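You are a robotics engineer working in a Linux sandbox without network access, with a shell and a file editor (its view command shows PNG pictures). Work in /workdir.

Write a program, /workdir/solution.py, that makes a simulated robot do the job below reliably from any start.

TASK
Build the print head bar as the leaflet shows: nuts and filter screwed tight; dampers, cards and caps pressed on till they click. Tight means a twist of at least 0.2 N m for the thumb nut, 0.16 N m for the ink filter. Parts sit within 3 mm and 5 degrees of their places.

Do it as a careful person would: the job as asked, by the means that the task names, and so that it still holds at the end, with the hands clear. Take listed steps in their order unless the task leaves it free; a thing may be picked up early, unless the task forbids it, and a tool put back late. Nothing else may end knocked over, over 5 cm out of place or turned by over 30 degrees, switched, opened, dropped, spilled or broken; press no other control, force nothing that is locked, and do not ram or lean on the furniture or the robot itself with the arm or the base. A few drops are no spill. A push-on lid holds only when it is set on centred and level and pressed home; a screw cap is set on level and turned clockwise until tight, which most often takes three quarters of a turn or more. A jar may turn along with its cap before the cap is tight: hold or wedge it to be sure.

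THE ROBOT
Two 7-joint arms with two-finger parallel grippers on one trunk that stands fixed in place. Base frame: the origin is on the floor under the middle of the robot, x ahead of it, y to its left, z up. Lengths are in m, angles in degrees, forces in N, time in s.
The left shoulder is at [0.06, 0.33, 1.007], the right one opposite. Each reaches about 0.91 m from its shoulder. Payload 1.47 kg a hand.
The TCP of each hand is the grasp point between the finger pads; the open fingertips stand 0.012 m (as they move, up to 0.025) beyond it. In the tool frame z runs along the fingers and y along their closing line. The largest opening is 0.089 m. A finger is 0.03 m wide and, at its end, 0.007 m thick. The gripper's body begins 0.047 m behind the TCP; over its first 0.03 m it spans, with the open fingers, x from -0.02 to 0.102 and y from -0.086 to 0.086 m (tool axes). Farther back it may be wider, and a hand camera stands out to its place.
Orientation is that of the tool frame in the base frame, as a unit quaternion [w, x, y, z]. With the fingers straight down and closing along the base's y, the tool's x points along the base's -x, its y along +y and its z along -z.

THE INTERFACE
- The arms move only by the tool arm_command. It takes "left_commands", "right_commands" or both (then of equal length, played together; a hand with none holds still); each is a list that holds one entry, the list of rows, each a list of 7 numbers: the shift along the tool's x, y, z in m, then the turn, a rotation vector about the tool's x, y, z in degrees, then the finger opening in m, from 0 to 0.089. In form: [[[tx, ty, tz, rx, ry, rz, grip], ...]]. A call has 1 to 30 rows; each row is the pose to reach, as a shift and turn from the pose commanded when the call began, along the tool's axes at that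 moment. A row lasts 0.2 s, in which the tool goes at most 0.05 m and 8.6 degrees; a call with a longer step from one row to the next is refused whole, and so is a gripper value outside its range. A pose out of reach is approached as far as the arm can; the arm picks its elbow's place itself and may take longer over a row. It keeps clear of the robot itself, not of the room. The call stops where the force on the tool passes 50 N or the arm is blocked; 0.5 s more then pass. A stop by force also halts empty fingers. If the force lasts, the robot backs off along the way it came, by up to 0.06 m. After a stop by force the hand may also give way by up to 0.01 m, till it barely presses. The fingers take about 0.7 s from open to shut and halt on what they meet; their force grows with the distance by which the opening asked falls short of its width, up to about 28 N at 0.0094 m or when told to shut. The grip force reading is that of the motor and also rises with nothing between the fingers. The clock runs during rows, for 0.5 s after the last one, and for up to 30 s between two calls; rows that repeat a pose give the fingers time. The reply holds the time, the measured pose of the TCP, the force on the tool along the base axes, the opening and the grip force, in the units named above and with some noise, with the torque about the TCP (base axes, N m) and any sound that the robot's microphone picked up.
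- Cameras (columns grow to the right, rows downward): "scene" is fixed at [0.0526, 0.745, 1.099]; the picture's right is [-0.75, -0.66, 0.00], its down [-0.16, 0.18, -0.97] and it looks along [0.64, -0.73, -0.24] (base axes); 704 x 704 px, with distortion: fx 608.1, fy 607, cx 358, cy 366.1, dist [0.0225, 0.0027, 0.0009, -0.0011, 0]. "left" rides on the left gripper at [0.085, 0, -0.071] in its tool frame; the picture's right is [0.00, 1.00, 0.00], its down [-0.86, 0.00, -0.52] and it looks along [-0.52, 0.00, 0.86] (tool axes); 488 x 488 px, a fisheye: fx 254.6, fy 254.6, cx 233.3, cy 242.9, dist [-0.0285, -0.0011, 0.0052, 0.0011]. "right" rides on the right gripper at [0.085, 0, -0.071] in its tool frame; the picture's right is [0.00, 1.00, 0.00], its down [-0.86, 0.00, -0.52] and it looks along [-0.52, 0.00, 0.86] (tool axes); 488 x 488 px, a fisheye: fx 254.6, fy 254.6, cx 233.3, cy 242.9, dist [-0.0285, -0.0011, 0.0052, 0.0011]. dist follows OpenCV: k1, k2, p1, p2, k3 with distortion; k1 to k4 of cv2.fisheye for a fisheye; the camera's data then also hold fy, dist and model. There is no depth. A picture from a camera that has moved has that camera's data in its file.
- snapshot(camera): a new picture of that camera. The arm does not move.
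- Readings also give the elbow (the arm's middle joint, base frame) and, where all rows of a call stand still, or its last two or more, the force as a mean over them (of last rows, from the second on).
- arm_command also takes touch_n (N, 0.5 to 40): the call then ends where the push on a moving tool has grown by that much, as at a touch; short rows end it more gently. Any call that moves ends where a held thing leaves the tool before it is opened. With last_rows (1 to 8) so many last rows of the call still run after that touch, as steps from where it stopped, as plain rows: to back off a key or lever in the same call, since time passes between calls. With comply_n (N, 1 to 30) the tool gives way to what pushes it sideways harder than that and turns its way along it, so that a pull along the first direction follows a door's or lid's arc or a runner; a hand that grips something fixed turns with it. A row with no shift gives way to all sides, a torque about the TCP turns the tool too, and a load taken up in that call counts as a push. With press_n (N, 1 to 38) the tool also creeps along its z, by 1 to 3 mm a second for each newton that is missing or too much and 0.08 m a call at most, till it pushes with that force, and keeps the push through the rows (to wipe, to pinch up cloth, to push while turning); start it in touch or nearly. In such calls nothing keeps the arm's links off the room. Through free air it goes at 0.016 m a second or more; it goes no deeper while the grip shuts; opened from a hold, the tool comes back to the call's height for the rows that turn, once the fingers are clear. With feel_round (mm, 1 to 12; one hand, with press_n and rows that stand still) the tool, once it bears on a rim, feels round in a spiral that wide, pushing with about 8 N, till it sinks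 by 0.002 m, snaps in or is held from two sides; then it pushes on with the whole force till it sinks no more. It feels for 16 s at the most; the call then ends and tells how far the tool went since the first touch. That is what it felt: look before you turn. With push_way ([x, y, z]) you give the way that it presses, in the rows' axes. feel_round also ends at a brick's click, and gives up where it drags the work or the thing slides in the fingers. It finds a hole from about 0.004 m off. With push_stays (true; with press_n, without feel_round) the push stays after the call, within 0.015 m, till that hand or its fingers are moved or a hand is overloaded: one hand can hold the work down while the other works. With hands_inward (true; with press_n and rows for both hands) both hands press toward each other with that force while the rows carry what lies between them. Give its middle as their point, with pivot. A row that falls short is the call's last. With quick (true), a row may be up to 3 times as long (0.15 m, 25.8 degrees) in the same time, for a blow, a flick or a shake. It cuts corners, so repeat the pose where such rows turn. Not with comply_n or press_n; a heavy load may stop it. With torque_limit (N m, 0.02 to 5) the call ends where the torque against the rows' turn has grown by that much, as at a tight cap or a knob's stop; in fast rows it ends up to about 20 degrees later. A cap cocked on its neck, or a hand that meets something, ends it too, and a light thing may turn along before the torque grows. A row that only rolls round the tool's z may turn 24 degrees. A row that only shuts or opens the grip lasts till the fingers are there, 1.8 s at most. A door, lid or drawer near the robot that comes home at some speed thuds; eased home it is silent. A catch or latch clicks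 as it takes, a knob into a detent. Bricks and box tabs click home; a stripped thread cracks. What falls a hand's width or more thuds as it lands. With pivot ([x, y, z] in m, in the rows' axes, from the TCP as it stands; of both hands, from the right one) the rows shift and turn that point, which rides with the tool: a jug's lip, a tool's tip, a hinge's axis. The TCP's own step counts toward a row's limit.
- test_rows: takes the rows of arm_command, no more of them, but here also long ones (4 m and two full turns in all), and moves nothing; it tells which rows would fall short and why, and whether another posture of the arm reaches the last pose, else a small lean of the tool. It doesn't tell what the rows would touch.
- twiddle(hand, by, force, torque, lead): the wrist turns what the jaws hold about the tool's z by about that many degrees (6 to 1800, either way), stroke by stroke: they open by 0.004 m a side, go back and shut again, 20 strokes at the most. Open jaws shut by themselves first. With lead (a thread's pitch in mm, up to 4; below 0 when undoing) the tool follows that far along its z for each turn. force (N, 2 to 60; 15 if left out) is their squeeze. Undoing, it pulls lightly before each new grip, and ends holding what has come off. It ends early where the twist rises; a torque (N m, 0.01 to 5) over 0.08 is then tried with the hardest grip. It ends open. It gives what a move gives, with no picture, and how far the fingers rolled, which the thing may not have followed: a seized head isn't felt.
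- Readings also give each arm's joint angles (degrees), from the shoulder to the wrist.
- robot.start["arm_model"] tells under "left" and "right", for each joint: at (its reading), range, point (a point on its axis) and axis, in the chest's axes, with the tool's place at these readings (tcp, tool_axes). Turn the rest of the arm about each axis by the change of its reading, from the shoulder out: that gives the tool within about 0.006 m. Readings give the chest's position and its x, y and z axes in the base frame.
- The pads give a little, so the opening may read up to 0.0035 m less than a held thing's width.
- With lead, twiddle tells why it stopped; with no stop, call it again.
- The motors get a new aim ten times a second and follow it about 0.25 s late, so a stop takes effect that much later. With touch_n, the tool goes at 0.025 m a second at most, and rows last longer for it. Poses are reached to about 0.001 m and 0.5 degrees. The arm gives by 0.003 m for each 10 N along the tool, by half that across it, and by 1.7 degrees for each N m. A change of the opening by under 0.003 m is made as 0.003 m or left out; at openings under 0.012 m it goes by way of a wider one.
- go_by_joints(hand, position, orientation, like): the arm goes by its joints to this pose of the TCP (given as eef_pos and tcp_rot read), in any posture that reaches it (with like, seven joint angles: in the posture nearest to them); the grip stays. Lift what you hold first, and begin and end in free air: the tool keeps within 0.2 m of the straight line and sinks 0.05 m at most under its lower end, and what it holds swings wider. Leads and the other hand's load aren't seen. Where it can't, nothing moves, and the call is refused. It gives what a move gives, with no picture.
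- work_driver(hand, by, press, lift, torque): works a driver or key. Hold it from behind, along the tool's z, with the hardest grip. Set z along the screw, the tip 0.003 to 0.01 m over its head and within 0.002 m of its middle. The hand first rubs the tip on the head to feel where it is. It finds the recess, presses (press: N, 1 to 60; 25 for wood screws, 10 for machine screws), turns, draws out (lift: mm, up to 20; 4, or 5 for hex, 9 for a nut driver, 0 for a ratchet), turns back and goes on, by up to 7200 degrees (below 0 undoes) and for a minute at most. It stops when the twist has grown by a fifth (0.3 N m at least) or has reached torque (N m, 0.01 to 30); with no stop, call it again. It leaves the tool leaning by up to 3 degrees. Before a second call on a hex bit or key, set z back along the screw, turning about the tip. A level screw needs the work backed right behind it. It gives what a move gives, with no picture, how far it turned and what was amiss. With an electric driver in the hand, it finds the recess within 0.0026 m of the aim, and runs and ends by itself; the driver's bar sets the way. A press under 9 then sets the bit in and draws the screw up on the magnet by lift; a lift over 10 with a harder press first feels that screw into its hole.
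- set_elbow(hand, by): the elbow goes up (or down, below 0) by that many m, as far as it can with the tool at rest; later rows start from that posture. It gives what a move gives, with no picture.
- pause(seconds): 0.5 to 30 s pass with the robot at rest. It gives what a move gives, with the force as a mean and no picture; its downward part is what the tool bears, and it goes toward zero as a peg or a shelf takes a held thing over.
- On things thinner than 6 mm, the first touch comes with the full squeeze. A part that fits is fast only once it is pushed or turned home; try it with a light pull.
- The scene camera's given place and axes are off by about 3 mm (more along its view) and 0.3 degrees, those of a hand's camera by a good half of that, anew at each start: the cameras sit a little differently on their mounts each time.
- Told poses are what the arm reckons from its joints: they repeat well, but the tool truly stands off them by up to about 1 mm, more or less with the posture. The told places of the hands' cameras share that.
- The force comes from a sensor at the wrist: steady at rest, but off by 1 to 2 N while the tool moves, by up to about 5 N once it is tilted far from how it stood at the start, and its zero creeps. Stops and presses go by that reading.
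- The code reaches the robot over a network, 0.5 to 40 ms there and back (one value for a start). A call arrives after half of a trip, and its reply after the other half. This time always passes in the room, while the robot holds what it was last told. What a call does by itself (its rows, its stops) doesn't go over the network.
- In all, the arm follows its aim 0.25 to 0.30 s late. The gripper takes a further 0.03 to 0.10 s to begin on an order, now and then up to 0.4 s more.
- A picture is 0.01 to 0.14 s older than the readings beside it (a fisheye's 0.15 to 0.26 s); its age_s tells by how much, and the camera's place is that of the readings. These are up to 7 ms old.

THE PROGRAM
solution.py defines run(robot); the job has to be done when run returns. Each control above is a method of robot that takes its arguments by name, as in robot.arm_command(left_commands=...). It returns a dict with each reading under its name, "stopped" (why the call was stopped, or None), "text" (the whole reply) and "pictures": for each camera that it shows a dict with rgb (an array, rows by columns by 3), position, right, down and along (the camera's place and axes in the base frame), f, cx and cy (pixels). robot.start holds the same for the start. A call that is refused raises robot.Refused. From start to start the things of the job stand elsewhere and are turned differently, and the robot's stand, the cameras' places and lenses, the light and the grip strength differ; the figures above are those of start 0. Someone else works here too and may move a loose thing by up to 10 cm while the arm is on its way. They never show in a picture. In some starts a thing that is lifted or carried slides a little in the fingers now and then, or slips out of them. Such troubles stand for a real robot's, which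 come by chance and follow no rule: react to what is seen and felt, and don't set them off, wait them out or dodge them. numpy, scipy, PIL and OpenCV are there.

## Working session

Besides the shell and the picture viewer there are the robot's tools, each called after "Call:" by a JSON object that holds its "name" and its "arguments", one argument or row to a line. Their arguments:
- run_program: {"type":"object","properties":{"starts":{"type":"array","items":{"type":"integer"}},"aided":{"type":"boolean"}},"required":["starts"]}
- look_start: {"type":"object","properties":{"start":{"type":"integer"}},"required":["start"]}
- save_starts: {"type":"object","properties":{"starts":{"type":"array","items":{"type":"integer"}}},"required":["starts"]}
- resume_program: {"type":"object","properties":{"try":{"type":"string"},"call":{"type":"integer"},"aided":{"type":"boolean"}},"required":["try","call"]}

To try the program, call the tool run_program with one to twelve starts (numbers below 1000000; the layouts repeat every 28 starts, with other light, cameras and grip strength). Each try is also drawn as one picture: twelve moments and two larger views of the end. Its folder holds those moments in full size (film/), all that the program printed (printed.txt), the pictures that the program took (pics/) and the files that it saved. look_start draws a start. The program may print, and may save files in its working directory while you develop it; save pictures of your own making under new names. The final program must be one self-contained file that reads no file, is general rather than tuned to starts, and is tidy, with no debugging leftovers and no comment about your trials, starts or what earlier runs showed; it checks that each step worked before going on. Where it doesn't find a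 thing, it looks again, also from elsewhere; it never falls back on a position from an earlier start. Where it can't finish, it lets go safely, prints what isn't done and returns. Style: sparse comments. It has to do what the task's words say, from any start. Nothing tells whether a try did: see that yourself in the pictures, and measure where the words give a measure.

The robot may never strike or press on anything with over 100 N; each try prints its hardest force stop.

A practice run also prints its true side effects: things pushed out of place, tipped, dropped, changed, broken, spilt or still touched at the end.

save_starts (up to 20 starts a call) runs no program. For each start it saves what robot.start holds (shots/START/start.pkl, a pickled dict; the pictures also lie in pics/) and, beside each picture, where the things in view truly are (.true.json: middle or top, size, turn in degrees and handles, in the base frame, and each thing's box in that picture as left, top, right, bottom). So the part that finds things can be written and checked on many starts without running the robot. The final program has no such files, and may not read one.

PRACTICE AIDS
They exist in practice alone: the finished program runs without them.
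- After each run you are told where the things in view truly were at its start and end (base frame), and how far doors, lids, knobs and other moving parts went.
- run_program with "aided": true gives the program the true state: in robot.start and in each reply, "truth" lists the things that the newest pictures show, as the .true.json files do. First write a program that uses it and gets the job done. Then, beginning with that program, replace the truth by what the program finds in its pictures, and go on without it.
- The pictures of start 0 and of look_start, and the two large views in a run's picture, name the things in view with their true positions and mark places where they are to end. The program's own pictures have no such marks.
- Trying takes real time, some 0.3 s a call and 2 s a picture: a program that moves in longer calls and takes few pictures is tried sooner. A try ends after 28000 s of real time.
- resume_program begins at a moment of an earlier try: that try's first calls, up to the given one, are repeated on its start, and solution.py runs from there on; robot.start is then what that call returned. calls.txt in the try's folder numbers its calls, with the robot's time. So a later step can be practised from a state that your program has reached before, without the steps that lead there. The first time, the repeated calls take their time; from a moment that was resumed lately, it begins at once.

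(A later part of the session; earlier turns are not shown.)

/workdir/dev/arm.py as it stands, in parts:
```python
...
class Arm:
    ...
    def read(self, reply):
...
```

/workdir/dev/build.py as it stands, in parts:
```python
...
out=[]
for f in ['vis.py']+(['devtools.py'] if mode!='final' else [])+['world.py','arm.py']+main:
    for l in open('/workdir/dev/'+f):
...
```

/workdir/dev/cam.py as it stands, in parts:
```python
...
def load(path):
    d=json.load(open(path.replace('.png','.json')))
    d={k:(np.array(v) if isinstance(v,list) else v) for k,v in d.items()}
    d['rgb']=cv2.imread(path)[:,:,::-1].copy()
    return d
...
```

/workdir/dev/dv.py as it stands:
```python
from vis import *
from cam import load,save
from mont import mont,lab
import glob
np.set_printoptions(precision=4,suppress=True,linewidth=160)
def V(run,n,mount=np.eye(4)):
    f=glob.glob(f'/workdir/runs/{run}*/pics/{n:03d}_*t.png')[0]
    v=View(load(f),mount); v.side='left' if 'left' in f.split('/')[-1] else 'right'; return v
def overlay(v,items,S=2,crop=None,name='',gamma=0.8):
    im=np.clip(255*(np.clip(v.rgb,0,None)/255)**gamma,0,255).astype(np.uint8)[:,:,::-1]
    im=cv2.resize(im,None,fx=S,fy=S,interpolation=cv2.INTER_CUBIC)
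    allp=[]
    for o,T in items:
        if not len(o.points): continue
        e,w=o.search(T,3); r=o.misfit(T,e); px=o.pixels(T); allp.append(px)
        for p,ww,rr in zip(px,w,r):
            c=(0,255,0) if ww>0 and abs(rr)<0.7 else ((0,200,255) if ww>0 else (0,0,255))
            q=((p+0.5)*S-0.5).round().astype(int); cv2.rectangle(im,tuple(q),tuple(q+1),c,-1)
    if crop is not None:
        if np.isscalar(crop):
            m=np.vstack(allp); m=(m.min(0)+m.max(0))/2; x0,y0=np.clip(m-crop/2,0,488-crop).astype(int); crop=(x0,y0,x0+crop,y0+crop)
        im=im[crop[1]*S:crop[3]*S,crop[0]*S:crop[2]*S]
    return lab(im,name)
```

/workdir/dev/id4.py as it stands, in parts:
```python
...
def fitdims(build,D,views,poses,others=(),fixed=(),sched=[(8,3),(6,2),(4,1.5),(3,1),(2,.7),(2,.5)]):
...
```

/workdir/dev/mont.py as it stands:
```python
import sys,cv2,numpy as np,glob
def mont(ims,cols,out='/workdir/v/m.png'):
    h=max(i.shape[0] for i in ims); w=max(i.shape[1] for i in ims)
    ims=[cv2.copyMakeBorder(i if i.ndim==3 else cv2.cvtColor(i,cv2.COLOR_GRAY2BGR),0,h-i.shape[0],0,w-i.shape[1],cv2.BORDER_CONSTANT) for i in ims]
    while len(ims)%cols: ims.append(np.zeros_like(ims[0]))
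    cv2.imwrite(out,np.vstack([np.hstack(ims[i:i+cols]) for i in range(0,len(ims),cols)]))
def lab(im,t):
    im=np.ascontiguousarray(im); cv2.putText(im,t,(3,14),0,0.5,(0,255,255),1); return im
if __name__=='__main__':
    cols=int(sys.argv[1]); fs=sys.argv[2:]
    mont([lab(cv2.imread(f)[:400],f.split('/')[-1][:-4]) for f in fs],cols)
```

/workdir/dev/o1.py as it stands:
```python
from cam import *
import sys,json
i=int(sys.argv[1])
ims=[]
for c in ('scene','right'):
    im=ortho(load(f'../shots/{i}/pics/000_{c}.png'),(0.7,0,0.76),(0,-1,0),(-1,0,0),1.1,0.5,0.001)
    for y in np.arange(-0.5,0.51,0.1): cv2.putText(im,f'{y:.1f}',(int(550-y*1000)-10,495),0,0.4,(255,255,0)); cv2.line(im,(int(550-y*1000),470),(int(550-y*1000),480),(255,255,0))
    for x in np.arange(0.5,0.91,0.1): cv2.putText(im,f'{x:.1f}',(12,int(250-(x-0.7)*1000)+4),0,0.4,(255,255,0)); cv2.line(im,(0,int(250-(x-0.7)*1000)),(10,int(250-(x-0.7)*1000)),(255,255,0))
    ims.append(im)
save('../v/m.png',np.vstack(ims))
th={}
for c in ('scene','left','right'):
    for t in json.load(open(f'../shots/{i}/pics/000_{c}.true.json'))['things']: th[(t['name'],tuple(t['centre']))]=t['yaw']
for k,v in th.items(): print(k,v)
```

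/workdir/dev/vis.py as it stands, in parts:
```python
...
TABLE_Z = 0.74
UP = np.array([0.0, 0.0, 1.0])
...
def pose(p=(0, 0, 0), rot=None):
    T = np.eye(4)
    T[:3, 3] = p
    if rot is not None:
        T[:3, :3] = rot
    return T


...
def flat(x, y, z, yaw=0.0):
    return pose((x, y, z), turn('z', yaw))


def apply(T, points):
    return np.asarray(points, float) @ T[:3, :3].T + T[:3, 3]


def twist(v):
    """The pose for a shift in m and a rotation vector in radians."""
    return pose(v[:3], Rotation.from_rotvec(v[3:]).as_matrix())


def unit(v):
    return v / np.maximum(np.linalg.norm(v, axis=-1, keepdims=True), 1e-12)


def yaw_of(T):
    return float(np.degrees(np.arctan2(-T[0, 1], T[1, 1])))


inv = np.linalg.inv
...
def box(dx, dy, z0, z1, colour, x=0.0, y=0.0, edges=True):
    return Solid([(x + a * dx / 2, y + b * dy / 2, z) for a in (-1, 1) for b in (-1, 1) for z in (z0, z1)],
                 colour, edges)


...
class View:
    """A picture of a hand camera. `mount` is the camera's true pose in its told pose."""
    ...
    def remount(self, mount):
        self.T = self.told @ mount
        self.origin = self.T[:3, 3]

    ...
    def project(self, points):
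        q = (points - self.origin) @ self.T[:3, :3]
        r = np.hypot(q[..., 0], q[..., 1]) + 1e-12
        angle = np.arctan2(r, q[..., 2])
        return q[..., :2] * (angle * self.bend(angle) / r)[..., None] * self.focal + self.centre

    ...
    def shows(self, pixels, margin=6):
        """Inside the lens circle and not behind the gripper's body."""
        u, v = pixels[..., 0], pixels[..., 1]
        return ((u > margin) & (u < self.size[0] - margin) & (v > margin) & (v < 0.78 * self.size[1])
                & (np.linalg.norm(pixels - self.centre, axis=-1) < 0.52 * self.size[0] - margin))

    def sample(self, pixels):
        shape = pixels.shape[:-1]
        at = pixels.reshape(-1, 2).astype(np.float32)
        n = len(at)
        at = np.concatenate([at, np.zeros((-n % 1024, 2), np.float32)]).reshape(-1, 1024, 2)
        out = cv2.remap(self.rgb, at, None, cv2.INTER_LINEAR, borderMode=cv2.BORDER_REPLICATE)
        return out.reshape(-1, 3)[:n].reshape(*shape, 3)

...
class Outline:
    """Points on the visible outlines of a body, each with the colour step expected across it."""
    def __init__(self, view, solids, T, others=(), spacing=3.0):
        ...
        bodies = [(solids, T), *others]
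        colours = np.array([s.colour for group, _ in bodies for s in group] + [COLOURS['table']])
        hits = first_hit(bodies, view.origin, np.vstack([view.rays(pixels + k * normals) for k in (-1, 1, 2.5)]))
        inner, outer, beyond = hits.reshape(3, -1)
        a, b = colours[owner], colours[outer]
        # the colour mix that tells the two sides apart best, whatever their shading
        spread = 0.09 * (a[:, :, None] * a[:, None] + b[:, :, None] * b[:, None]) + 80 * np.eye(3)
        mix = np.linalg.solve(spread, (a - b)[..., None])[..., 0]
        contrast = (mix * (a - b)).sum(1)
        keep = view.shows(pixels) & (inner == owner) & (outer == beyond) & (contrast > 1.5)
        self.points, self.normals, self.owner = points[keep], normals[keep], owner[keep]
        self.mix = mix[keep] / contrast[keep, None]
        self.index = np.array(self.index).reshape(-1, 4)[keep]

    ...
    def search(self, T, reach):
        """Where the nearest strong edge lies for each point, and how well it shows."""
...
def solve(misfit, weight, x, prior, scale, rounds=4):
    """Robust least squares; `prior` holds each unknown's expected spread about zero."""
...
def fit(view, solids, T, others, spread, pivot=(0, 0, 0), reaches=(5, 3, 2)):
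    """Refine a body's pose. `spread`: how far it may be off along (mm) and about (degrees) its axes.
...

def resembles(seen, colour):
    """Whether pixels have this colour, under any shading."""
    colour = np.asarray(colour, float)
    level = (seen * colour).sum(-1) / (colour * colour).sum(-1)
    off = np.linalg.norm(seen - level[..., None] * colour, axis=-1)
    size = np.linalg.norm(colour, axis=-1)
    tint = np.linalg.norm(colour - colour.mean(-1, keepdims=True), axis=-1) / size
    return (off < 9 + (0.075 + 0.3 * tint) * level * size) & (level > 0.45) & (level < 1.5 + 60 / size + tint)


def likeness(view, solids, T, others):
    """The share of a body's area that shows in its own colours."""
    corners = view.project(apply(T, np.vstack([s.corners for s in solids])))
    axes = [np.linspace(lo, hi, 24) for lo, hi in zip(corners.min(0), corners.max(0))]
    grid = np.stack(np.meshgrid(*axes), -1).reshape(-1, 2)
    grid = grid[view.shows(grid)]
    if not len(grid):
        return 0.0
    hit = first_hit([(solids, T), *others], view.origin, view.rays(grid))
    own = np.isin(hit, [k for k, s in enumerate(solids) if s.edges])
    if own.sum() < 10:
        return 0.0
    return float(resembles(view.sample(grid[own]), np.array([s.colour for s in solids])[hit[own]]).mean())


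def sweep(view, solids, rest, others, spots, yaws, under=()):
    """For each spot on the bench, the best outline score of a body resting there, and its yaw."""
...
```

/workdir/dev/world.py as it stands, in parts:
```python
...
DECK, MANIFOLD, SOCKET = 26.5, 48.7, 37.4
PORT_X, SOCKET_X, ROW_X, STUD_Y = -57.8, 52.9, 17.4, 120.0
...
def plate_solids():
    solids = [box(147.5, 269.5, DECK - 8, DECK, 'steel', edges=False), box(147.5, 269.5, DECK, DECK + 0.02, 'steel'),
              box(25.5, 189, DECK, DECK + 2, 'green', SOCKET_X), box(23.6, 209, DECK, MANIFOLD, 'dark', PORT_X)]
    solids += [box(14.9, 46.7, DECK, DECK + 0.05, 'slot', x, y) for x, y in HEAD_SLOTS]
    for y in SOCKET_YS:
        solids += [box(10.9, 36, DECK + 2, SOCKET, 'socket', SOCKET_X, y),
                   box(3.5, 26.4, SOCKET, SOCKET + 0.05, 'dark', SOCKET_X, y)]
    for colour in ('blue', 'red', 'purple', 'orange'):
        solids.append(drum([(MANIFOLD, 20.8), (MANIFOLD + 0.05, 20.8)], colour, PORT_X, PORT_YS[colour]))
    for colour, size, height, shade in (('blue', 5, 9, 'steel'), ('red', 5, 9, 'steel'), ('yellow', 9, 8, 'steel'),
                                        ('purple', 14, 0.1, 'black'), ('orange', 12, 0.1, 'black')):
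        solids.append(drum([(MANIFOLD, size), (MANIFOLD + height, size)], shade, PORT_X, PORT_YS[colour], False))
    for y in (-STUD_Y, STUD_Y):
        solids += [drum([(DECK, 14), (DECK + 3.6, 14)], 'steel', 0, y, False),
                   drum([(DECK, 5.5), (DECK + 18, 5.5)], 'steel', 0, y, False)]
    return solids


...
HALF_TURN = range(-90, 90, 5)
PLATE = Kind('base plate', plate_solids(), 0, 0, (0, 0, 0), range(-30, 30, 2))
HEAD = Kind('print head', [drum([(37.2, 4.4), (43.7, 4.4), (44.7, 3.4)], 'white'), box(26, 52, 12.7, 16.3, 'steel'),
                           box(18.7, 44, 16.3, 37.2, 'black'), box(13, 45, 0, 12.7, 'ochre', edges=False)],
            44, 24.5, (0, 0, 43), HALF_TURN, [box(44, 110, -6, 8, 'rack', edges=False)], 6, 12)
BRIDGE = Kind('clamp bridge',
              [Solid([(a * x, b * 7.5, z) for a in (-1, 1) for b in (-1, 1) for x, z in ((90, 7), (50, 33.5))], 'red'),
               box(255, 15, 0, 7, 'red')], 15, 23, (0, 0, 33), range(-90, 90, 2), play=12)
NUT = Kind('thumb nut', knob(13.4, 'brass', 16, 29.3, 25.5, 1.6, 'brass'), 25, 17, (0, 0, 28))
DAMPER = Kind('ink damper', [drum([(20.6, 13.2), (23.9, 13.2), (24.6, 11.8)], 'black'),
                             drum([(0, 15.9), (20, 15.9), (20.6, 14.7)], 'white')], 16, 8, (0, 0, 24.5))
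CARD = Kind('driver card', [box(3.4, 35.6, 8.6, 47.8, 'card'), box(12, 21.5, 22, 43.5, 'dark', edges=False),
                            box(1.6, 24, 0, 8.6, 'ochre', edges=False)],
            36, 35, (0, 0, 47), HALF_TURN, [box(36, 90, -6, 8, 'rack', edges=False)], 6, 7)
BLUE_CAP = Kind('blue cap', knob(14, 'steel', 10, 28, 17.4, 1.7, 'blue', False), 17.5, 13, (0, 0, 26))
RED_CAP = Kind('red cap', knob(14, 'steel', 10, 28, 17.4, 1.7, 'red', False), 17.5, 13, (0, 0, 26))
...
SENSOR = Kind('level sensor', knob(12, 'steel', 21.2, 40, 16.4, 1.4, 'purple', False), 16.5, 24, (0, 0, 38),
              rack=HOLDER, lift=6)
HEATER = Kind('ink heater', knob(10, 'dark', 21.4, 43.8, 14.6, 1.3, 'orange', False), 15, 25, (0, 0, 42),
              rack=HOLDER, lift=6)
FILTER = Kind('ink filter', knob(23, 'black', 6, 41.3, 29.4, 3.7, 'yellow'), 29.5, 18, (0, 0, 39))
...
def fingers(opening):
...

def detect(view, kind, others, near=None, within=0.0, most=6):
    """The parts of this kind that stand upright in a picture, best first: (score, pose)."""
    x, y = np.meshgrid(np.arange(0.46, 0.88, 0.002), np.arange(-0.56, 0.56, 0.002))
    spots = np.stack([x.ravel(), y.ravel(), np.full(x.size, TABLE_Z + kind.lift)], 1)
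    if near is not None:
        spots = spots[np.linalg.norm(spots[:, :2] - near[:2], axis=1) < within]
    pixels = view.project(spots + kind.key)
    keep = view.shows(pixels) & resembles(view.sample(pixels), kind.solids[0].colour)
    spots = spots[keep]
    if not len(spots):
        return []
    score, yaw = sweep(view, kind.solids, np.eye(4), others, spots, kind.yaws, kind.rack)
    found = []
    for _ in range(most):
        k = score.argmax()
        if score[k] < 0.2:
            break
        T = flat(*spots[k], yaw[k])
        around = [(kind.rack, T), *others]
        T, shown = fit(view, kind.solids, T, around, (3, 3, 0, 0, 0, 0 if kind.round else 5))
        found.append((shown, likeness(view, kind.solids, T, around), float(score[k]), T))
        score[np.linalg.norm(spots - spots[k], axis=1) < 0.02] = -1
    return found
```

View /workdir/v/m.png

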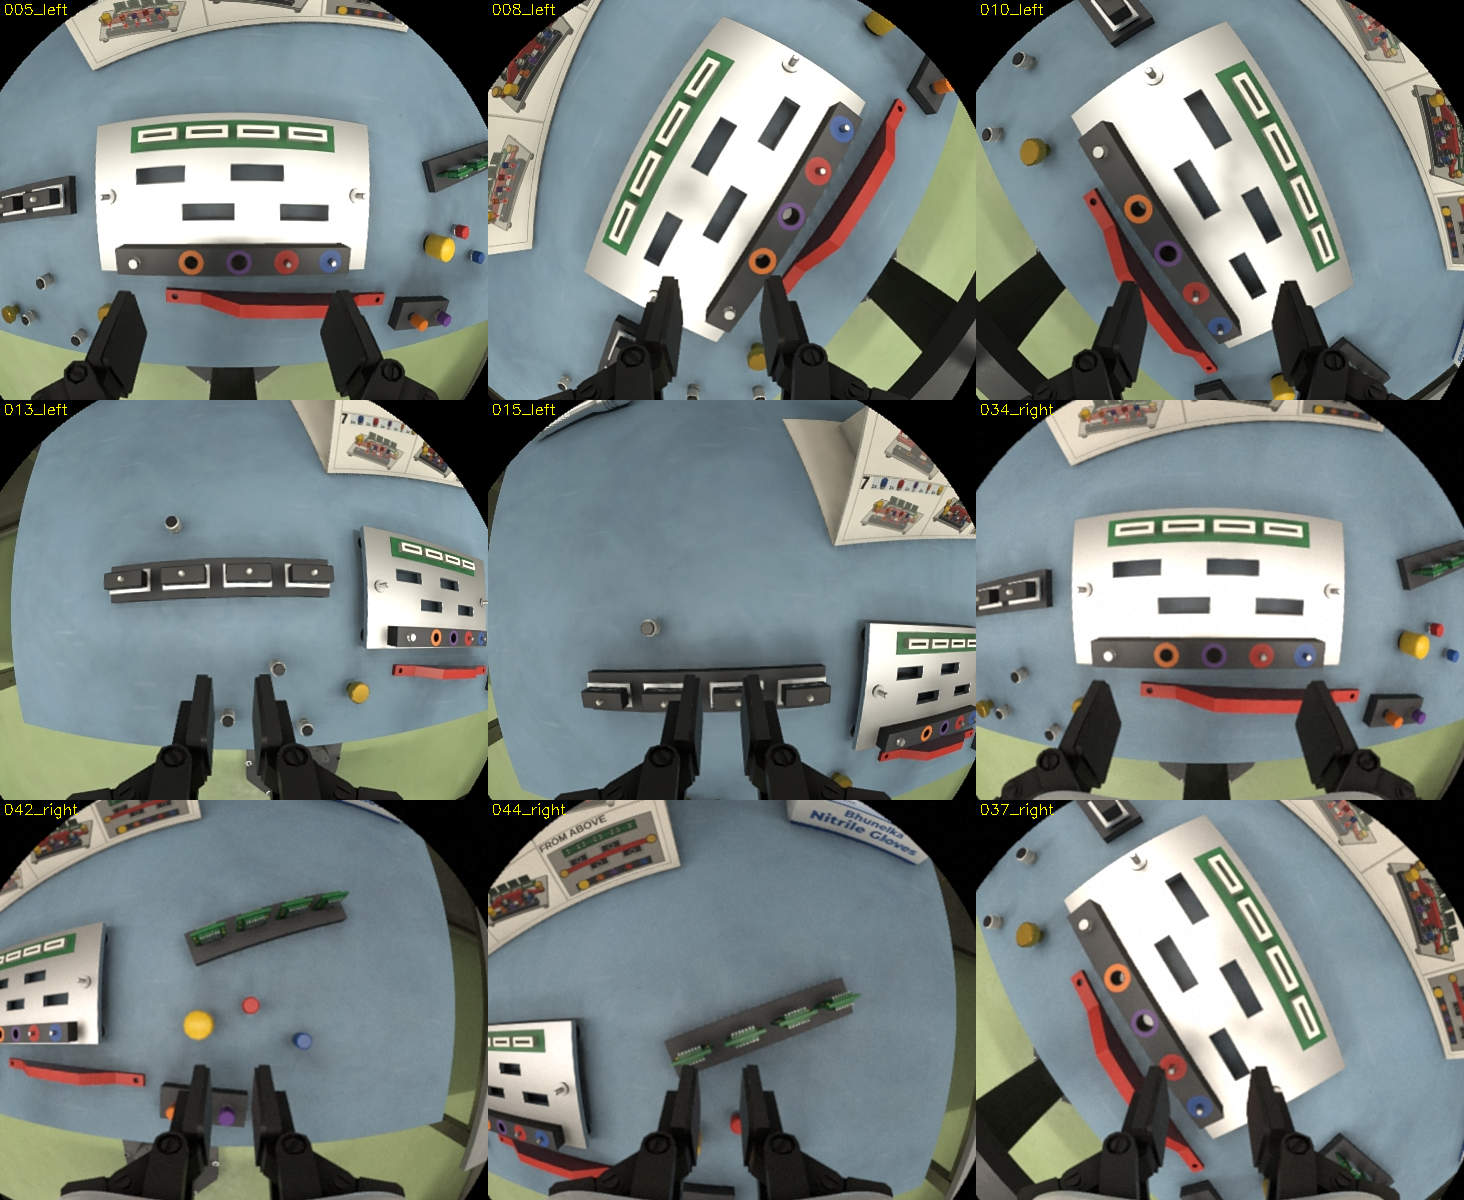

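```bash
cd /workdir/dev; python3 - <<'E'
import re
s=open('vis.py').read()
s=s.replace("""        contrast = (mix * (a - b)).sum(1)
        keep = view.shows(pixels) & (inner == owner) & (outer == beyond) & (contrast > 1.5)
        self.points, self.normals, self.owner = points[keep], normals[keep], owner[keep]
        self.mix = mix[keep] / contrast[keep, None]
""","""        keep = view.shows(pixels) & (inner == owner) & (outer == beyond) & ((mix * (a - b)).sum(1) > 1.5)
        mix[(a.max(1) < 50) & (b.sum(1) > 300)] = -1
        self.points, self.normals, self.owner = points[keep], normals[keep], owner[keep]
        self.mix = mix[keep] / (mix * (a - b))[keep].sum(1, keepdims=True)
""")
open('vis.py','w').write(s)
s=open('world.py').read()
s=s.replace("""    solids = [box(147.5, 269.5, DECK - 8, DECK, 'steel', edges=False), box(147.5, 269.5, DECK, DECK + 0.02, 'steel'),
              box(25.5, 189, DECK, DECK + 2, 'green', SOCKET_X), box(23.6, 209, DECK, MANIFOLD, 'dark', PORT_X)]
""","""    solids = [box(25.5, 189, DECK, DECK + 2, 'green', SOCKET_X), box(23.6, 209, DECK, MANIFOLD, 'dark', PORT_X),
              box(147.5, 269.5, DECK - 8, DECK, 'steel', edges=False), box(147.5, 269.5, DECK, DECK + 0.02, 'steel')]
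""")
s=s.replace("plate_solids(), 0, 0, (0, 0, 0), range(-30, 30, 2))","plate_solids(), 0, 0, (SOCKET_X, 0, DECK + 2), range(-30, 30, 2))")
i=s.index('def detect(')
s=s[:i]+'''def detect(view, kind, others, near=None, within=0.0, most=6):
    """The parts of this kind that stand upright in a picture: (pose, how well it shows)."""
    x, y = np.meshgrid(np.arange(0.46, 0.88, 0.002), np.arange(-0.56, 0.56, 0.002))
    spots = np.stack([x.ravel(), y.ravel(), np.full(x.size, TABLE_Z + kind.lift)], 1)
    if near is not None:
        spots = spots[np.linalg.norm(spots[:, :2] - near[:2], axis=1) < within]
    pixels = view.project(spots + kind.key * UP)
    spots = spots[view.shows(pixels) & resembles(view.sample(pixels), kind.solids[0].colour)]
    if not len(spots):
        return []
    rest = pose(kind.key * (-1, -1, 0))
    score, yaw = sweep(view, kind.solids, rest, others, spots, kind.yaws, kind.rack)
    found = []
    for _ in range(most):
        k = score.argmax()
        if score[k] < 0.2:
            break
        T = flat(*spots[k], yaw[k]) @ rest
        around = [(kind.rack, T), *others]
        T, shown = fit(view, kind.solids, T, around, (3, 3, 0, 0, 0, 0 if kind.round else 5))
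        found.append((T, shown, likeness(view, kind.solids, T, around), float(score[k])))
        score[np.linalg.norm(spots - spots[k], axis=1) < 0.02] = -1
    return found


def calibrate(views, plate):
    """The camera's true mount and the plate's pose, from views that show the plate and the fingers."""
    prior = np.r_[[0.003] * 3, [0.004] * 3, 0.005, 0.005, 0.001, 0.02, [0.0003] * 3 * len(views)]
    x = np.zeros(len(prior))

    def poses(v):
        for view, slack in zip(views, v[10:].reshape(-1, 3)):
            view.remount(twist(v[:6]))
            yield pose(slack) @ plate @ twist(np.r_[v[6:9], 0, 0, v[9]])
            yield view.tool

    def misfit(v):
        return np.concatenate([o.misfit(T, e) for o, T, e in zip(outlines, poses(v), edges)])

    for reach in (9, 6, 4, 3, 2):
        now = list(poses(x))
        outlines = []
        for view, T in zip(views, now[::2]):
            outlines += [Outline(view, PLATE.solids, T, [view.hand]), Outline(view, *view.hand, [(PLATE.solids, T)])]
        edges, weights = zip(*[o.search(T, reach) for o, T in zip(outlines, now)])
        x = solve(misfit, np.concatenate(weights), x, prior, reach / 3)
    shown = np.mean(np.concatenate(weights) * (np.abs(misfit(x)) < 1))
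    return twist(x[:6]), plate @ twist(np.r_[x[6:9], 0, 0, x[9]]), shown
'''
open('world.py','w').write(s)
E
cat > t1.py <<'E'
from dv import *
from world import *
import pickle,time
def run_views(run):
    d=glob.glob(f'/workdir/runs/{run}*')[0]
    info=pickle.load(open(d+'/views.pkl','rb'))
    fs=[f for f in sorted(glob.glob(d+'/pics/*.png')) if '/000_' not in f]
    def get(n,mount=None):
        v=View(load(fs[n]),info[n]['mount'] if mount is None else mount); v.side=info[n]['side']; v.hand=(fingers(info[n]['opening']),v.tool); v.info=info[n]; return v
    return get
def ps(T): return f'{(T[:3,3]*1000).round(1)} {yaw_of(T):.1f}'
if __name__=='__main__':
    G=run_views('012')
    for base in (0,12):
        vs=[G(base+k) for k in range(3)]
        t=time.time(); f=detect(vs[0],PLATE,[vs[0].hand],most=1); print(time.time()-t,[(ps(a[0]),a[1:]) for a in f])
        t=time.time(); M,P,sh=calibrate(vs,f[0][0]); print(time.time()-t,M[:3,3]*1000,Rotation.from_matrix(M[:3,:3]).as_rotvec(degrees=True),ps(P),sh)
        for n in (0,3,4):
            v=G(base+n,M); print('view',n)
            for k in (HEAD,BRIDGE,NUT,DAMPER,CARD,BLUE_CAP,RED_CAP,SENSOR,HEATER,FILTER):
                t=time.time(); f=detect(v,k,[v.hand,(PLATE.solids,P)]); print(' ',k.name,f'{time.time()-t:.1f}s','; '.join(ps(a[0])+' %.2f %.2f %.2f'%a[1:] for a in f if a[1]>.3))
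E
python3 t1.py; python3 o1.py 3
```

```text
2.6577394008636475 [('[689.   0. 740.] 0.1', (0.532325695571632, 0.9589552238805971, 0.4845329553983908))]
0.4763338565826416 [-0.3379 -3.5944  2.3052] [0.0208 0.2344 0.1761] [690.9  -0.3 740.2] -0.0 0.879024771833217
view 0
  print head 4.9s [738.9 -59.8 746. ] 0.3 0.46 0.14 0.56; [677.4  20.3 746. ] -0.2 0.50 0.68 0.56; [711.  -20.3 746. ] 0.0 0.48 0.59 0.54; [738.8  57.4 746. ] -0.1 0.43 0.17 0.52; [697.  209.1 746. ] 0.6 0.81 0.94 0.50
  clamp bridge 1.9s [578.3 -56.1 740. ] 86.9 0.80 0.55 0.38; [579.5 -34.5 740. ] 86.9 0.49 0.47 0.24; [577.1 -75.5 740. ] 86.9 0.49 0.51 0.23
  thumb nut 0.1s [538.2 334.8 740. ] -0.0 0.84 0.70 0.43; [ 634.3 -271.2  740. ] 0.0 0.36 0.99 0.38; [564. 137. 740.] -0.0 0.94 0.76 0.28; [ 640.7 -243.7  740. ] 0.0 0.34 0.82 0.20
  ink damper 0.3s [594.1 239.5 740. ] 0.0 0.75 0.83 0.49; [533.9 295.4 740. ] -0.0 0.78 0.87 0.46; [ 560.9 -103.9  740. ] 0.0 0.33 0.05 0.46; [518.9 200.3 740. ] 0.0 0.77 0.81 0.43; [ 525.7 -264.4  740. ] -0.0 0.35 0.03 0.25
  driver card 0.7s [747.7 -26.  746. ] -0.0 0.93 0.53 0.77; [747.6  12.3 746. ] 0.1 0.82 0.55 0.77; [747.7  36.1 746. ] -0.1 0.82 0.46 0.76; [747.6  66.1 746. ] 1.1 1.00 0.51 0.70; [733.1  24.4 746. ] -0.1 0.88 0.58 0.65; [733.1  54.1 746. ] 0.2 0.80 0.66 0.64
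  blue cap 0.0s [ 621.6 -364.7  740. ] 0.0 0.84 0.95 0.49
  red cap 0.1s [ 658.3 -309.2  740. ] 0.0 1.00 0.77 0.60; [ 532.5 -253.2  740. ] 0.0 0.56 0.73 0.34; [ 577.9 -160.2  740. ] 0.0 0.35 0.71 0.28; [594.2  58.7 740. ] 0.0 0.34 0.49 0.24
  level sensor 0.0s [ 542.2 -284.1  746. ] -0.0 0.95 0.88 0.51
  ink heater 0.1s [576.  129.3 746. ] -0.0 0.77 0.65 0.59; [ 660.8 -284.7  746. ] -0.0 0.75 0.40 0.52; [ 547.5 -228.2  746. ] 0.0 0.87 0.92 0.46; [602.7  53.9 746. ] 0.0 0.37 0.44 0.40; [ 634.  -245.4  746. ] -0.0 0.44 0.82 0.30
  ink filter 0.1s [ 638.5 -255.6  740. ] -0.0 0.94 0.89 0.53
view 3
  print head 4.1s [693.9 340.5 746. ] 0.6 0.96 0.97 0.78; [697.  207.5 746. ] 1.5 0.87 0.94 0.74; [695.5 274.2 746. ] 0.4 0.98 0.95 0.71; [692.3 407.1 746. ] 0.6 0.83 0.91 0.71
  clamp bridge 0.9s [577.7 -55.5 740. ] 87.0 0.70 0.45 0.38; [572.8 -81.7 740. ] 85.4 0.52 0.44 0.33; [579.1 -36.3 740. ] 86.7 0.55 0.38 0.31; [ 574.8 -106.1  740. ] 88.2 0.38 0.44 0.31; [579.4 -12.1 740. ] 84.2 0.40 0.34 0.28
  thumb nut 0.0s [563.4 138.5 740. ] -0.0 0.84 0.75 0.48
  ink damper 0.2s [759.4 359.2 740. ] -0.0 0.86 0.97 0.51; [533.6 295.5 740. ] -0.0 0.76 0.90 0.44; [593.9 239.7 740. ] 0.0 0.83 0.96 0.31
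  driver card 0.5s [675.8  40.  746. ] -3.9 0.49 0.02 0.40
  blue cap 0.0s 
  red cap 0.1s [587.4  72.3 740. ] 0.0 0.53 0.54 0.34; [ 571.8 -106.2  740. ] -0.0 0.48 0.82 0.34; [575.3 -42.  740. ] -0.0 0.48 0.85 0.29; [573.8 -80.  740. ] -0.0 0.30 0.86 0.28; [577.7 -21.9 740. ] -0.0 0.38 0.44 0.21
  level sensor 0.0s 
  ink heater 0.1s [591.4  87.9 746. ] -0.0 0.52 0.61 0.46; [578.4 -72.1 746. ] 0.0 0.46 0.89 0.37; [572.1 145.7 746. ] 0.0 0.56 0.76 0.37; [580.5 -18.5 746. ] 0.0 0.50 0.89 0.34; [589.8  65.8 746. ] -0.0 0.33 0.73 0.34; [580.2 -47.6 746. ] 0.0 0.42 0.92 0.31
  ink filter 0.0s 
view 4
  print head 2.2s [695.7 208.2 746. ] 0.7 0.91 0.94 0.68; [692.3 340.9 746. ] 0.6 0.84 0.99 0.64; [690.5 408.3 746. ] 1.3 0.66 0.84 0.63; [741.6  69.5 746. ] -3.2 0.51 0.22 0.56; [693.8 275.  746. ] 1.4 0.85 1.00 0.54; [742.   44.2 746. ] -2.8 0.46 0.25 0.50
  clamp bridge 0.8s [579.3 -51.2 740. ] 87.0 0.76 0.54 0.38; [604.3  80.  740. ] 86.4 0.36 0.49 0.32; [580.1 -18.  740. ] 76.9 0.36 0.52 0.31; [602.7  38.1 740. ] -91.4 0.32 0.40 0.28; [588.5  16.  740. ] 71.5 0.43 0.62 0.26
  thumb nut 0.0s 
  ink damper 0.2s 
  driver card 0.5s [754.4  67.9 746. ] 6.0 0.73 0.24 0.75; [753.5  47.9 746. ] 4.6 0.70 0.31 0.73; [710.9  92.1 746. ] -0.1 0.68 0.10 0.44
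  blue cap 0.0s 
  red cap 0.1s [598.5  73.3 740. ] 0.0 0.55 0.74 0.31
  level sensor 0.0s 
  ink heater 0.0s 
  ink filter 0.0s 
1.8788604736328125 [('[692.9   1.1 740. ] -0.1', (0.6357857374598048, 0.9401869158878504, 0.5035275272389805))]
0.39226675033569336 [0.5882 0.6378 1.976 ] [-0.1013  0.1009  0.0041] [690.3   0.4 740.1] -0.1 0.8453176326298772
view 0
  print head 4.5s 
  clamp bridge 1.7s [578.1 -55.5 740. ] 86.8 0.78 0.56 0.38; [579.4 -30.6 740. ] 86.9 0.46 0.50 0.24; [576.7 -75.6 740. ] 86.8 0.49 0.56 0.23
  thumb nut 0.1s [ 634.4 -269.5  740. ] 0.0 0.36 0.99 0.38; [ 639.8 -243.4  740. ] 0.0 0.30 0.84 0.21
  ink damper 0.3s [594.1 240.  740. ] -0.0 0.74 0.88 0.48; [ 561.3 -101.7  740. ] 0.0 0.44 0.07 0.48; [534.  295.8 740. ] 0.0 0.78 0.92 0.46; [518.8 200.8 740. ] -0.0 0.74 0.91 0.42; [ 525.5 -264.6  740. ] -0.0 0.42 0.04 0.25
  driver card 0.6s [746.5 -65.6 746. ] -0.0 1.00 0.38 0.75; [746.5 -46.  746. ] 0.0 0.87 0.34 0.74; [746.7  26.  746. ] 0.1 0.93 0.51 0.70; [746.5 -14.  746. ] -0.2 0.89 0.46 0.69; [746.6  64.  746. ] 0.3 0.93 0.36 0.67; [746.6   6.  746. ] -0.2 0.79 0.41 0.66
  blue cap 0.0s [ 620.2 -366.1  740. ] -0.0 0.89 0.98 0.53
  red cap 0.1s [ 657.8 -307.7  740. ] 0.0 0.99 0.69 0.52; [ 532.7 -251.7  740. ] 0.0 0.56 0.68 0.31; [ 578.2 -159.8  740. ] -0.0 0.31 0.73 0.29
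  level sensor 0.0s [ 542.1 -281.9  746. ] -0.0 0.88 0.85 0.47
  ink heater 0.1s [ 659.7 -282.3  746. ] -0.0 0.56 0.35 0.48; [601.8  53.7 746. ] -0.0 0.35 0.48 0.43; [ 546.9 -227.6  746. ] -0.0 0.81 0.85 0.41; [575.5 131.1 746. ] -0.0 0.64 0.43 0.37; [ 632.6 -246.   746. ] -0.0 0.44 0.79 0.30
  ink filter 0.1s [ 638.1 -254.   740. ] 0.0 0.92 0.89 0.50
view 3
  print head 3.2s [741.4 -43.9 746. ] -0.5 0.51 0.18 0.44; [656.6 -67.8 746. ] -89.9 0.45 0.37 0.42; [744.2  -0.5 746. ] -15.9 0.56 0.18 0.41; [632.7 -97.6 746. ] 10.2 0.39 0.45 0.40; [741.4 -67.8 746. ] 0.2 0.58 0.19 0.40
  clamp bridge 1.4s [577.9 -55.  740. ] 86.8 0.78 0.63 0.36; [578.8 -34.3 740. ] 86.8 0.51 0.61 0.30; [576.8 -73.5 740. ] 86.9 0.47 0.56 0.25; [590.   18.2 740. ] 76.3 0.37 0.52 0.23; [579.8 -14.4 740. ] 86.7 0.39 0.57 0.23
  thumb nut 0.0s [ 638.4 -251.8  740. ] 0.0 0.35 0.99 0.42
  ink damper 0.2s 
  driver card 0.6s [ 781.  -399.8  746. ] 20.7 0.81 0.86 0.44; [ 731.1 -265.6  746. ] 19.5 0.65 0.87 0.38; [ 765.2 -354.4  746. ] 27.3 0.57 0.86 0.35; [ 749.3 -309.9  746. ] 28.8 0.49 0.78 0.35; [674.7 -78.  746. ] 4.1 0.51 0.03 0.32
  blue cap 0.0s [ 619.6 -366.5  740. ] 0.0 0.80 0.69 0.21
  red cap 0.1s [ 657.6 -308.5  740. ] 0.0 1.00 0.80 0.53; [586.3  39.6 740. ] 0.0 0.54 0.61 0.34
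  level sensor 0.0s [ 541.3 -283.3  746. ] 0.0 0.93 0.93 0.44
  ink heater 0.1s [ 655.9 -307.8  746. ] 0.0 0.62 0.90 0.66; [590.9  11.7 746. ] -0.0 0.50 0.68 0.41; [ 579.  -186.5  746. ] 0.0 0.34 0.66 0.35; [ 580.3 -150.   746. ] 0.0 0.39 0.85 0.33
  ink filter 0.0s [ 637.6 -255.5  740. ] 0.0 0.74 0.92 0.54
view 4
  print head 1.7s [741.3 -22.  746. ] 1.2 0.50 0.16 0.67; [741.1 -68.1 746. ] 2.7 0.49 0.18 0.58; [741.8 -43.8 746. ] 2.5 0.54 0.15 0.58; [ 634.2 -122.1  746. ] -4.8 0.33 0.63 0.49; [722.9 -24.4 746. ] -49.9 0.33 0.27 0.48; [741.9 -87.1 746. ] 2.6 0.42 0.14 0.37
  clamp bridge 0.9s [578.4 -55.5 740. ] 86.9 0.85 0.36 0.49; [579.7 -35.8 740. ] 86.4 0.68 0.37 0.40; [601.8  16.3 740. ] 59.2 0.50 0.45 0.39; [581.6 -16.5 740. ] 84.5 0.53 0.35 0.35; [577.5 -75.9 740. ] 87.2 0.58 0.33 0.33; [599.6  -3.9 740. ] 61.8 0.38 0.38 0.31
  thumb nut 0.0s 
  ink damper 0.2s [ 647.8 -310.7  740. ] 0.0 0.31 0.04 0.45
  driver card 0.5s [ 780.3 -400.   746. ] 24.5 0.60 0.68 0.41; [ 743.2 -302.3  746. ] 20.7 0.33 0.14 0.27; [ 729.9 -265.4  746. ] 19.0 0.36 0.37 0.26
  blue cap 0.0s 
  red cap 0.1s [ 658.1 -308.5  740. ] -0.0 0.93 0.72 0.44; [596.3  36.  740. ] 0.0 0.46 0.73 0.29
  level sensor 0.0s 
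  ink heater 0.1s [ 667.9 -306.5  746. ] -0.0 0.91 0.62 0.54; [639.9 -39.7 746. ] -0.0 0.39 0.30 0.24
  ink filter 0.0s 
('print head', (0.691, 0.406, 0.768)) -89.0
('print head', (0.693, 0.34, 0.768)) -89.0
('print head', (0.694, 0.274, 0.768)) -89.0
('print head', (0.696, 0.208, 0.768)) -89.0
('clamp bridge', (0.576, -0.056, 0.757)) -93.0
('ink heater', (0.546, -0.229, 0.768)) -95.0
('level sensor', (0.54, -0.285, 0.766)) -95.0
('ink damper', (0.532, 0.296, 0.752)) -71.0
('ink damper', (0.759, 0.359, 0.752)) -108.0
('ink damper', (0.593, 0.24, 0.752)) -83.0
('ink damper', (0.517, 0.201, 0.752)) -89.0
('thumb nut', (0.536, 0.337, 0.755)) -75.0
('thumb nut', (0.562, 0.138, 0.755)) -114.0
('driver card', (0.731, -0.267, 0.77)) -70.0
('driver card', (0.748, -0.312, 0.77)) -70.0
('driver card', (0.764, -0.357, 0.77)) -70.0
```

```bash
cd /workdir/dev; cat > t2.py <<'E'
from dv import *
ims=[]
import sys
def crop(n,P,c=110,S=4,run='008'):
    v=V(run,n); m=v.project(np.array(P)); x0,y0=np.clip(m-c/2,0,488-c).astype(int)
    ims.append(overlay(v,[],S,(x0,y0,x0+c,y0+c),str(n),gamma=.65))
for n in (65,69,74,89): crop(n,(0.737,-0.224,0.775),120,3)
for n in (7,12,17,21): crop(n,(0.761,0.274,0.77),120,3)
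mont(ims,4)
E
python3 t2.py
```

```text
(no output)
```

View /workdir/v/m.png

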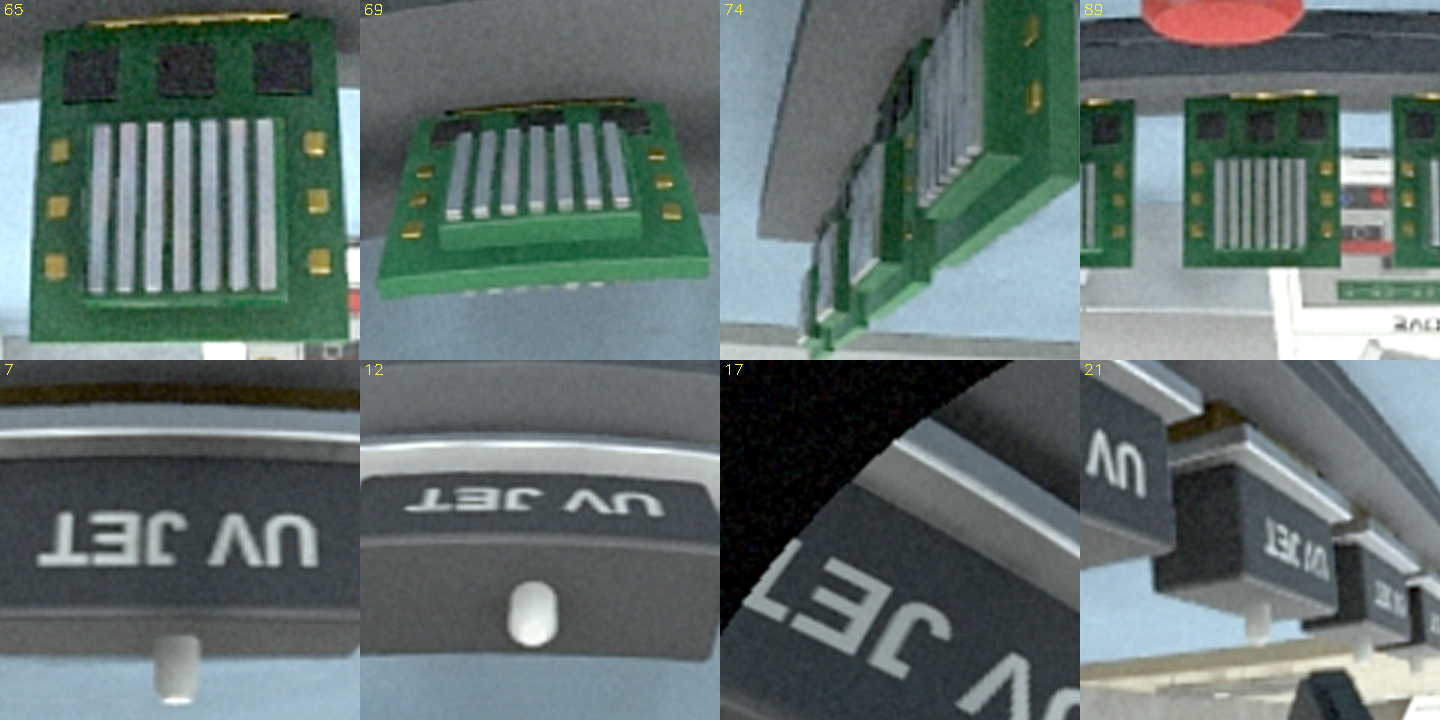

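```bash
cd /workdir/dev; python3 - <<'E'
s=open('vis.py').read()
i=s.index('def resembles('); j=s.index('def likeness(')
s=s[:i]+'''def resembles(seen, colour):
    """Whether pixels have this colour, under any shading."""
    colour = np.asarray(colour, float)
    grey, own_grey = seen.mean(-1), colour.mean(-1)
    tint, own_tint = seen - grey[..., None], colour - own_grey[..., None]
    strength = np.linalg.norm(own_tint, axis=-1)
    along = (tint * unit(own_tint)).sum(-1)
    across = np.linalg.norm(tint - along[..., None] * unit(own_tint), axis=-1)
    hue = (across < 4 + 0.17 * along) & (along > 0.3 * strength * np.maximum(grey / own_grey, 0.9))
    plain = np.linalg.norm(tint - own_tint, axis=-1) < 10 + 0.08 * grey
    return np.where(strength > 25, hue, plain & (grey > 0.5 * own_grey) & (grey < 1.5 * own_grey + 45))


'''+s[j:]
open('vis.py','w').write(s)
s=open('world.py').read()
s=s.replace("box(12, 21.5, 22, 43.5, 'dark', edges=False)","box(12, 21.5, 22, 43.5, 'card', edges=False)")
s=s.replace("""    pixels = view.project(spots + kind.key * UP)
    spots = spots[view.shows(pixels) & resembles(view.sample(pixels), kind.solids[0].colour)]
""","""    pixels = view.project(spots + kind.key * UP)
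    spots = spots[view.shows(pixels) & resembles(view.sample(pixels), kind.solids[0].colour)]
    if plate is not None:
        spots = spots[(np.abs(apply(inv(plate), spots)[:, :2]) > (0.078, 0.139)).any(1)]
""").replace("def detect(view, kind, others, near=None","def detect(view, kind, others, plate=None, near=None")
open('world.py','w').write(s)
E
sed -i 's/f=detect(v,k,\[v.hand,(PLATE.solids,P)\])/f=detect(v,k,[v.hand,(PLATE.solids,P)],P)/; s/if a\[1\]>.3/if a[1]*a[2]>.2/' t1.py; python3 t1.py | grep -v 's $'
```

```text
2.3300132751464844 [('[689.   0. 740.] 0.1', (0.532325695571632, 0.6380597014925373, 0.4828232173901647))]
0.42594099044799805 [-0.3379 -3.5944  2.3052] [0.0208 0.2344 0.1761] [690.9  -0.3 740.2] -0.0 0.879024771833217
view 0
  print head 2.0s [697.  209.1 746. ] 0.6 0.81 0.92 0.51
  clamp bridge 1.4s [578.3 -56.1 740. ] 86.9 0.80 0.59 0.38; [579.5 -34.5 740. ] 86.9 0.49 0.52 0.25; [577.1 -75.5 740. ] 86.9 0.49 0.55 0.23
  thumb nut 0.1s [538.2 334.8 740. ] -0.0 0.84 0.53 0.43; [ 634.3 -271.2  740. ] 0.0 0.36 1.00 0.38; [564. 137. 740.] -0.0 0.94 0.82 0.28; [ 640.7 -243.7  740. ] 0.0 0.34 0.85 0.20
  ink damper 0.3s [594.1 239.5 740. ] 0.0 0.75 0.63 0.49; [533.9 295.4 740. ] -0.0 0.78 0.71 0.47; [518.9 200.3 740. ] 0.0 0.77 0.59 0.43
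  driver card 0.1s [ 732.1 -264.2  746. ] 19.8 0.69 0.90 0.37
  blue cap 0.0s [ 621.6 -364.7  740. ] 0.0 0.84 0.97 0.49
  red cap 0.1s [ 658.3 -309.2  740. ] 0.0 1.00 0.84 0.60; [ 582.2 -160.6  740. ] -0.0 0.43 0.72 0.31
  level sensor 0.0s [ 542.2 -284.1  746. ] -0.0 0.95 0.74 0.51
  ink heater 0.0s [ 547.5 -228.2  746. ] 0.0 0.87 0.97 0.46
  ink filter 0.0s [ 638.5 -255.6  740. ] -0.0 0.94 0.91 0.53
view 3
  print head 1.8s [693.9 340.5 746. ] 0.6 0.96 0.96 0.78; [697.  207.5 746. ] 1.5 0.87 0.93 0.75; [695.5 274.2 746. ] 0.4 0.98 0.95 0.72; [692.3 407.1 746. ] 0.6 0.83 0.89 0.69; [694.9 298.  746. ] 1.9 0.42 0.83 0.38
  clamp bridge 0.9s [577.7 -55.5 740. ] 87.0 0.70 0.79 0.39; [572.8 -81.7 740. ] 85.4 0.52 0.81 0.33; [579.1 -36.3 740. ] 86.7 0.55 0.69 0.31; [ 574.7 -108.   740. ] 88.5 0.36 0.76 0.31; [579.1 -14.2 740. ] 84.3 0.41 0.60 0.28; [581.5   8.2 740. ] 83.8 0.40 0.52 0.25
  thumb nut 0.0s [563.4 138.5 740. ] -0.0 0.84 0.76 0.48
  ink damper 0.2s [759.4 359.2 740. ] -0.0 0.86 0.93 0.51; [533.6 295.5 740. ] -0.0 0.76 0.77 0.45; [593.9 239.7 740. ] 0.0 0.83 0.88 0.32
  red cap 0.1s [587.4  72.3 740. ] 0.0 0.53 0.79 0.34; [ 571.8 -106.2  740. ] -0.0 0.48 0.90 0.34; [575.3 -42.  740. ] -0.0 0.48 0.91 0.29; [573.8 -80.  740. ] -0.0 0.30 0.92 0.28; [585.5  50.  740. ] 0.0 0.26 0.83 0.23; [577.7 -21.9 740. ] -0.0 0.38 0.87 0.20
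view 4
  print head 1.0s [695.7 208.2 746. ] 0.7 0.91 0.94 0.68; [690.5 408.3 746. ] 1.3 0.66 0.83 0.63; [692.3 340.9 746. ] 0.6 0.84 0.99 0.60; [693.8 275.  746. ] 1.4 0.85 1.00 0.56; [691.7 373.4 746. ] 1.3 0.58 0.83 0.39; [693.9 298.1 746. ] -0.9 0.58 0.88 0.37
  clamp bridge 0.7s [579.3 -51.2 740. ] 87.0 0.76 0.58 0.38; [604.3  80.  740. ] 86.4 0.36 0.57 0.32; [580.1 -18.  740. ] 76.9 0.36 0.57 0.30; [588.5  16.  740. ] 71.5 0.43 0.67 0.25
  ink damper 0.2s [759.8 359.9 740. ] -0.0 0.65 0.91 0.30
  red cap 0.1s [598.5  73.3 740. ] 0.0 0.55 0.83 0.31
2.1165146827697754 [('[692.9   1.1 740. ] -0.1', (0.6357857374598048, 0.5439252336448598, 0.5026996338283004))]
0.3957033157348633 [0.5882 0.6378 1.976 ] [-0.1013  0.1009  0.0041] [690.3   0.4 740.1] -0.1 0.8453176326298772
view 0
  print head 2.0s [697.2 210.2 746. ] 0.8 0.84 0.92 0.46; [685.7 185.6 746. ] 0.2 0.36 0.60 0.23
  clamp bridge 1.5s [578.1 -55.5 740. ] 86.8 0.78 0.62 0.38; [579.5 -28.5 740. ] 86.9 0.45 0.52 0.24; [576.7 -75.6 740. ] 86.8 0.49 0.58 0.23
  thumb nut 0.1s [ 634.4 -269.5  740. ] 0.0 0.36 1.00 0.39; [ 639.8 -243.4  740. ] 0.0 0.30 0.87 0.21
  ink damper 0.3s [594.1 240.  740. ] -0.0 0.74 0.69 0.48; [534.  295.8 740. ] 0.0 0.78 0.72 0.46; [518.8 200.8 740. ] -0.0 0.74 0.70 0.42
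  driver card 0.1s [ 734.5 -275.7  746. ] 25.1 0.47 0.98 0.28
  blue cap 0.0s [ 620.2 -366.1  740. ] -0.0 0.89 1.00 0.53
  red cap 0.1s [ 657.8 -307.7  740. ] 0.0 0.99 0.76 0.52; [ 579.8 -159.7  740. ] -0.0 0.34 0.76 0.32
  level sensor 0.0s [ 542.1 -281.9  746. ] -0.0 0.88 0.65 0.49
  ink heater 0.0s [ 546.9 -227.6  746. ] -0.0 0.81 0.94 0.41
  ink filter 0.0s [ 638.1 -254.   740. ] 0.0 0.92 0.90 0.50
view 3
  clamp bridge 1.2s [577.9 -55.  740. ] 86.8 0.78 0.73 0.36; [578.8 -34.3 740. ] 86.8 0.51 0.68 0.30; [576.8 -73.5 740. ] 86.9 0.47 0.64 0.25; [590.   18.2 740. ] 76.3 0.37 0.60 0.24; [579.8 -14.4 740. ] 86.7 0.39 0.64 0.23
  thumb nut 0.0s [ 638.4 -251.8  740. ] 0.0 0.35 1.00 0.41
  driver card 0.2s [ 781.  -399.8  746. ] 20.7 0.81 0.76 0.43; [ 731.1 -265.6  746. ] 19.5 0.65 0.73 0.38; [ 749.1 -310.6  746. ] 21.2 0.69 0.78 0.35; [ 765.8 -355.6  746. ] 21.9 0.65 0.83 0.30
  blue cap 0.0s [ 620.  -366.5  740. ] 0.0 0.81 1.00 0.36
  red cap 0.1s [ 657.6 -308.5  740. ] 0.0 1.00 0.97 0.53; [586.3  39.6 740. ] 0.0 0.54 0.75 0.34; [578.7  -2.3 740. ] 0.0 0.28 0.83 0.26; [ 576.  -138.1  740. ] -0.0 0.24 0.86 0.23; [576.7 -22.1 740. ] -0.0 0.25 0.88 0.21
  level sensor 0.0s [ 541.3 -283.3  746. ] 0.0 0.93 0.90 0.44
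  ink filter 0.0s [ 637.6 -255.5  740. ] 0.0 0.74 0.96 0.54
view 4
  clamp bridge 0.9s [578.5 -54.7 740. ] 86.9 0.86 0.46 0.51; [579.7 -33.9 740. ] 86.2 0.64 0.39 0.40; [577.8 -74.  740. ] 87.3 0.57 0.35 0.35
  driver card 0.2s [ 782.  -399.8  746. ] 19.9 0.76 0.81 0.50; [ 751.9 -322.   746. ] 25.2 0.40 0.59 0.27; [ 774.5 -377.9  746. ] 24.9 0.33 0.79 0.27; [ 766.8 -358.6  746. ] 29.1 0.39 0.78 0.22
  red cap 0.1s [ 658.1 -308.5  740. ] -0.0 0.93 0.79 0.44; [596.3  36.  740. ] 0.0 0.46 0.82 0.29
```

```bash
cd /workdir/dev; sed -i 's/along > 0.3 \* strength \* np.maximum(grey \/ own_grey, 0.9)/along > 0.35 * strength * np.maximum(grey \/ own_grey, 0.5)/' vis.py; cat > t3.py <<'E'
from t1 import *
from id4 import fitdims,head,W
G=run_views('012')
vs=[G(k) for k in range(3)]
M,P,sh=calibrate(vs,flat(.69,0,.74))
vs=[G(n,M) for n in (3,4,10)]
rack=[([box(40,280,0,14,'rack')],flat(0.6945,0.3075,0.74,1))]
it=fitdims(head,dict(fw=24,fl=52,f0=18.7,f1=22.3,bw=18.7,bl=44,b1=43.2,id=4.5,i1=50.7),vs,[flat(x,y,0.74,1) for x,y in((0.695,0.2745),(0.6935,0.3405))],rack+[vs[0].hand])
ims=[overlay(v,it[k][:1]if 0 else [],6,tuple(np.r_[v.project(np.array([.6935,.3405,.77]))-40,v.project(np.array([.6935,.3405,.77]))+40].astype(int)),gamma=.6) for k,v in enumerate(vs)]
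ims+=[overlay(v,it[k],6,tuple(np.r_[v.project(np.array([.6935,.3405,.77]))-40,v.project(np.array([.6935,.3405,.77]))+40].astype(int)),gamma=.6) for k,v in enumerate(vs)]
mont(ims,3)
E
python3 t3.py
```

```text
{'fw': '25.4', 'fl': '51.6', 'f0': '22.1?', 'f1': '22.2?', 'bw': '16.7', 'bl': '45.0', 'b1': '42.8?', 'id': '4.4', 'i1': '49.5?'} 0.2 [[-0.3, -0.3], [-0.3, -0.4]]
```

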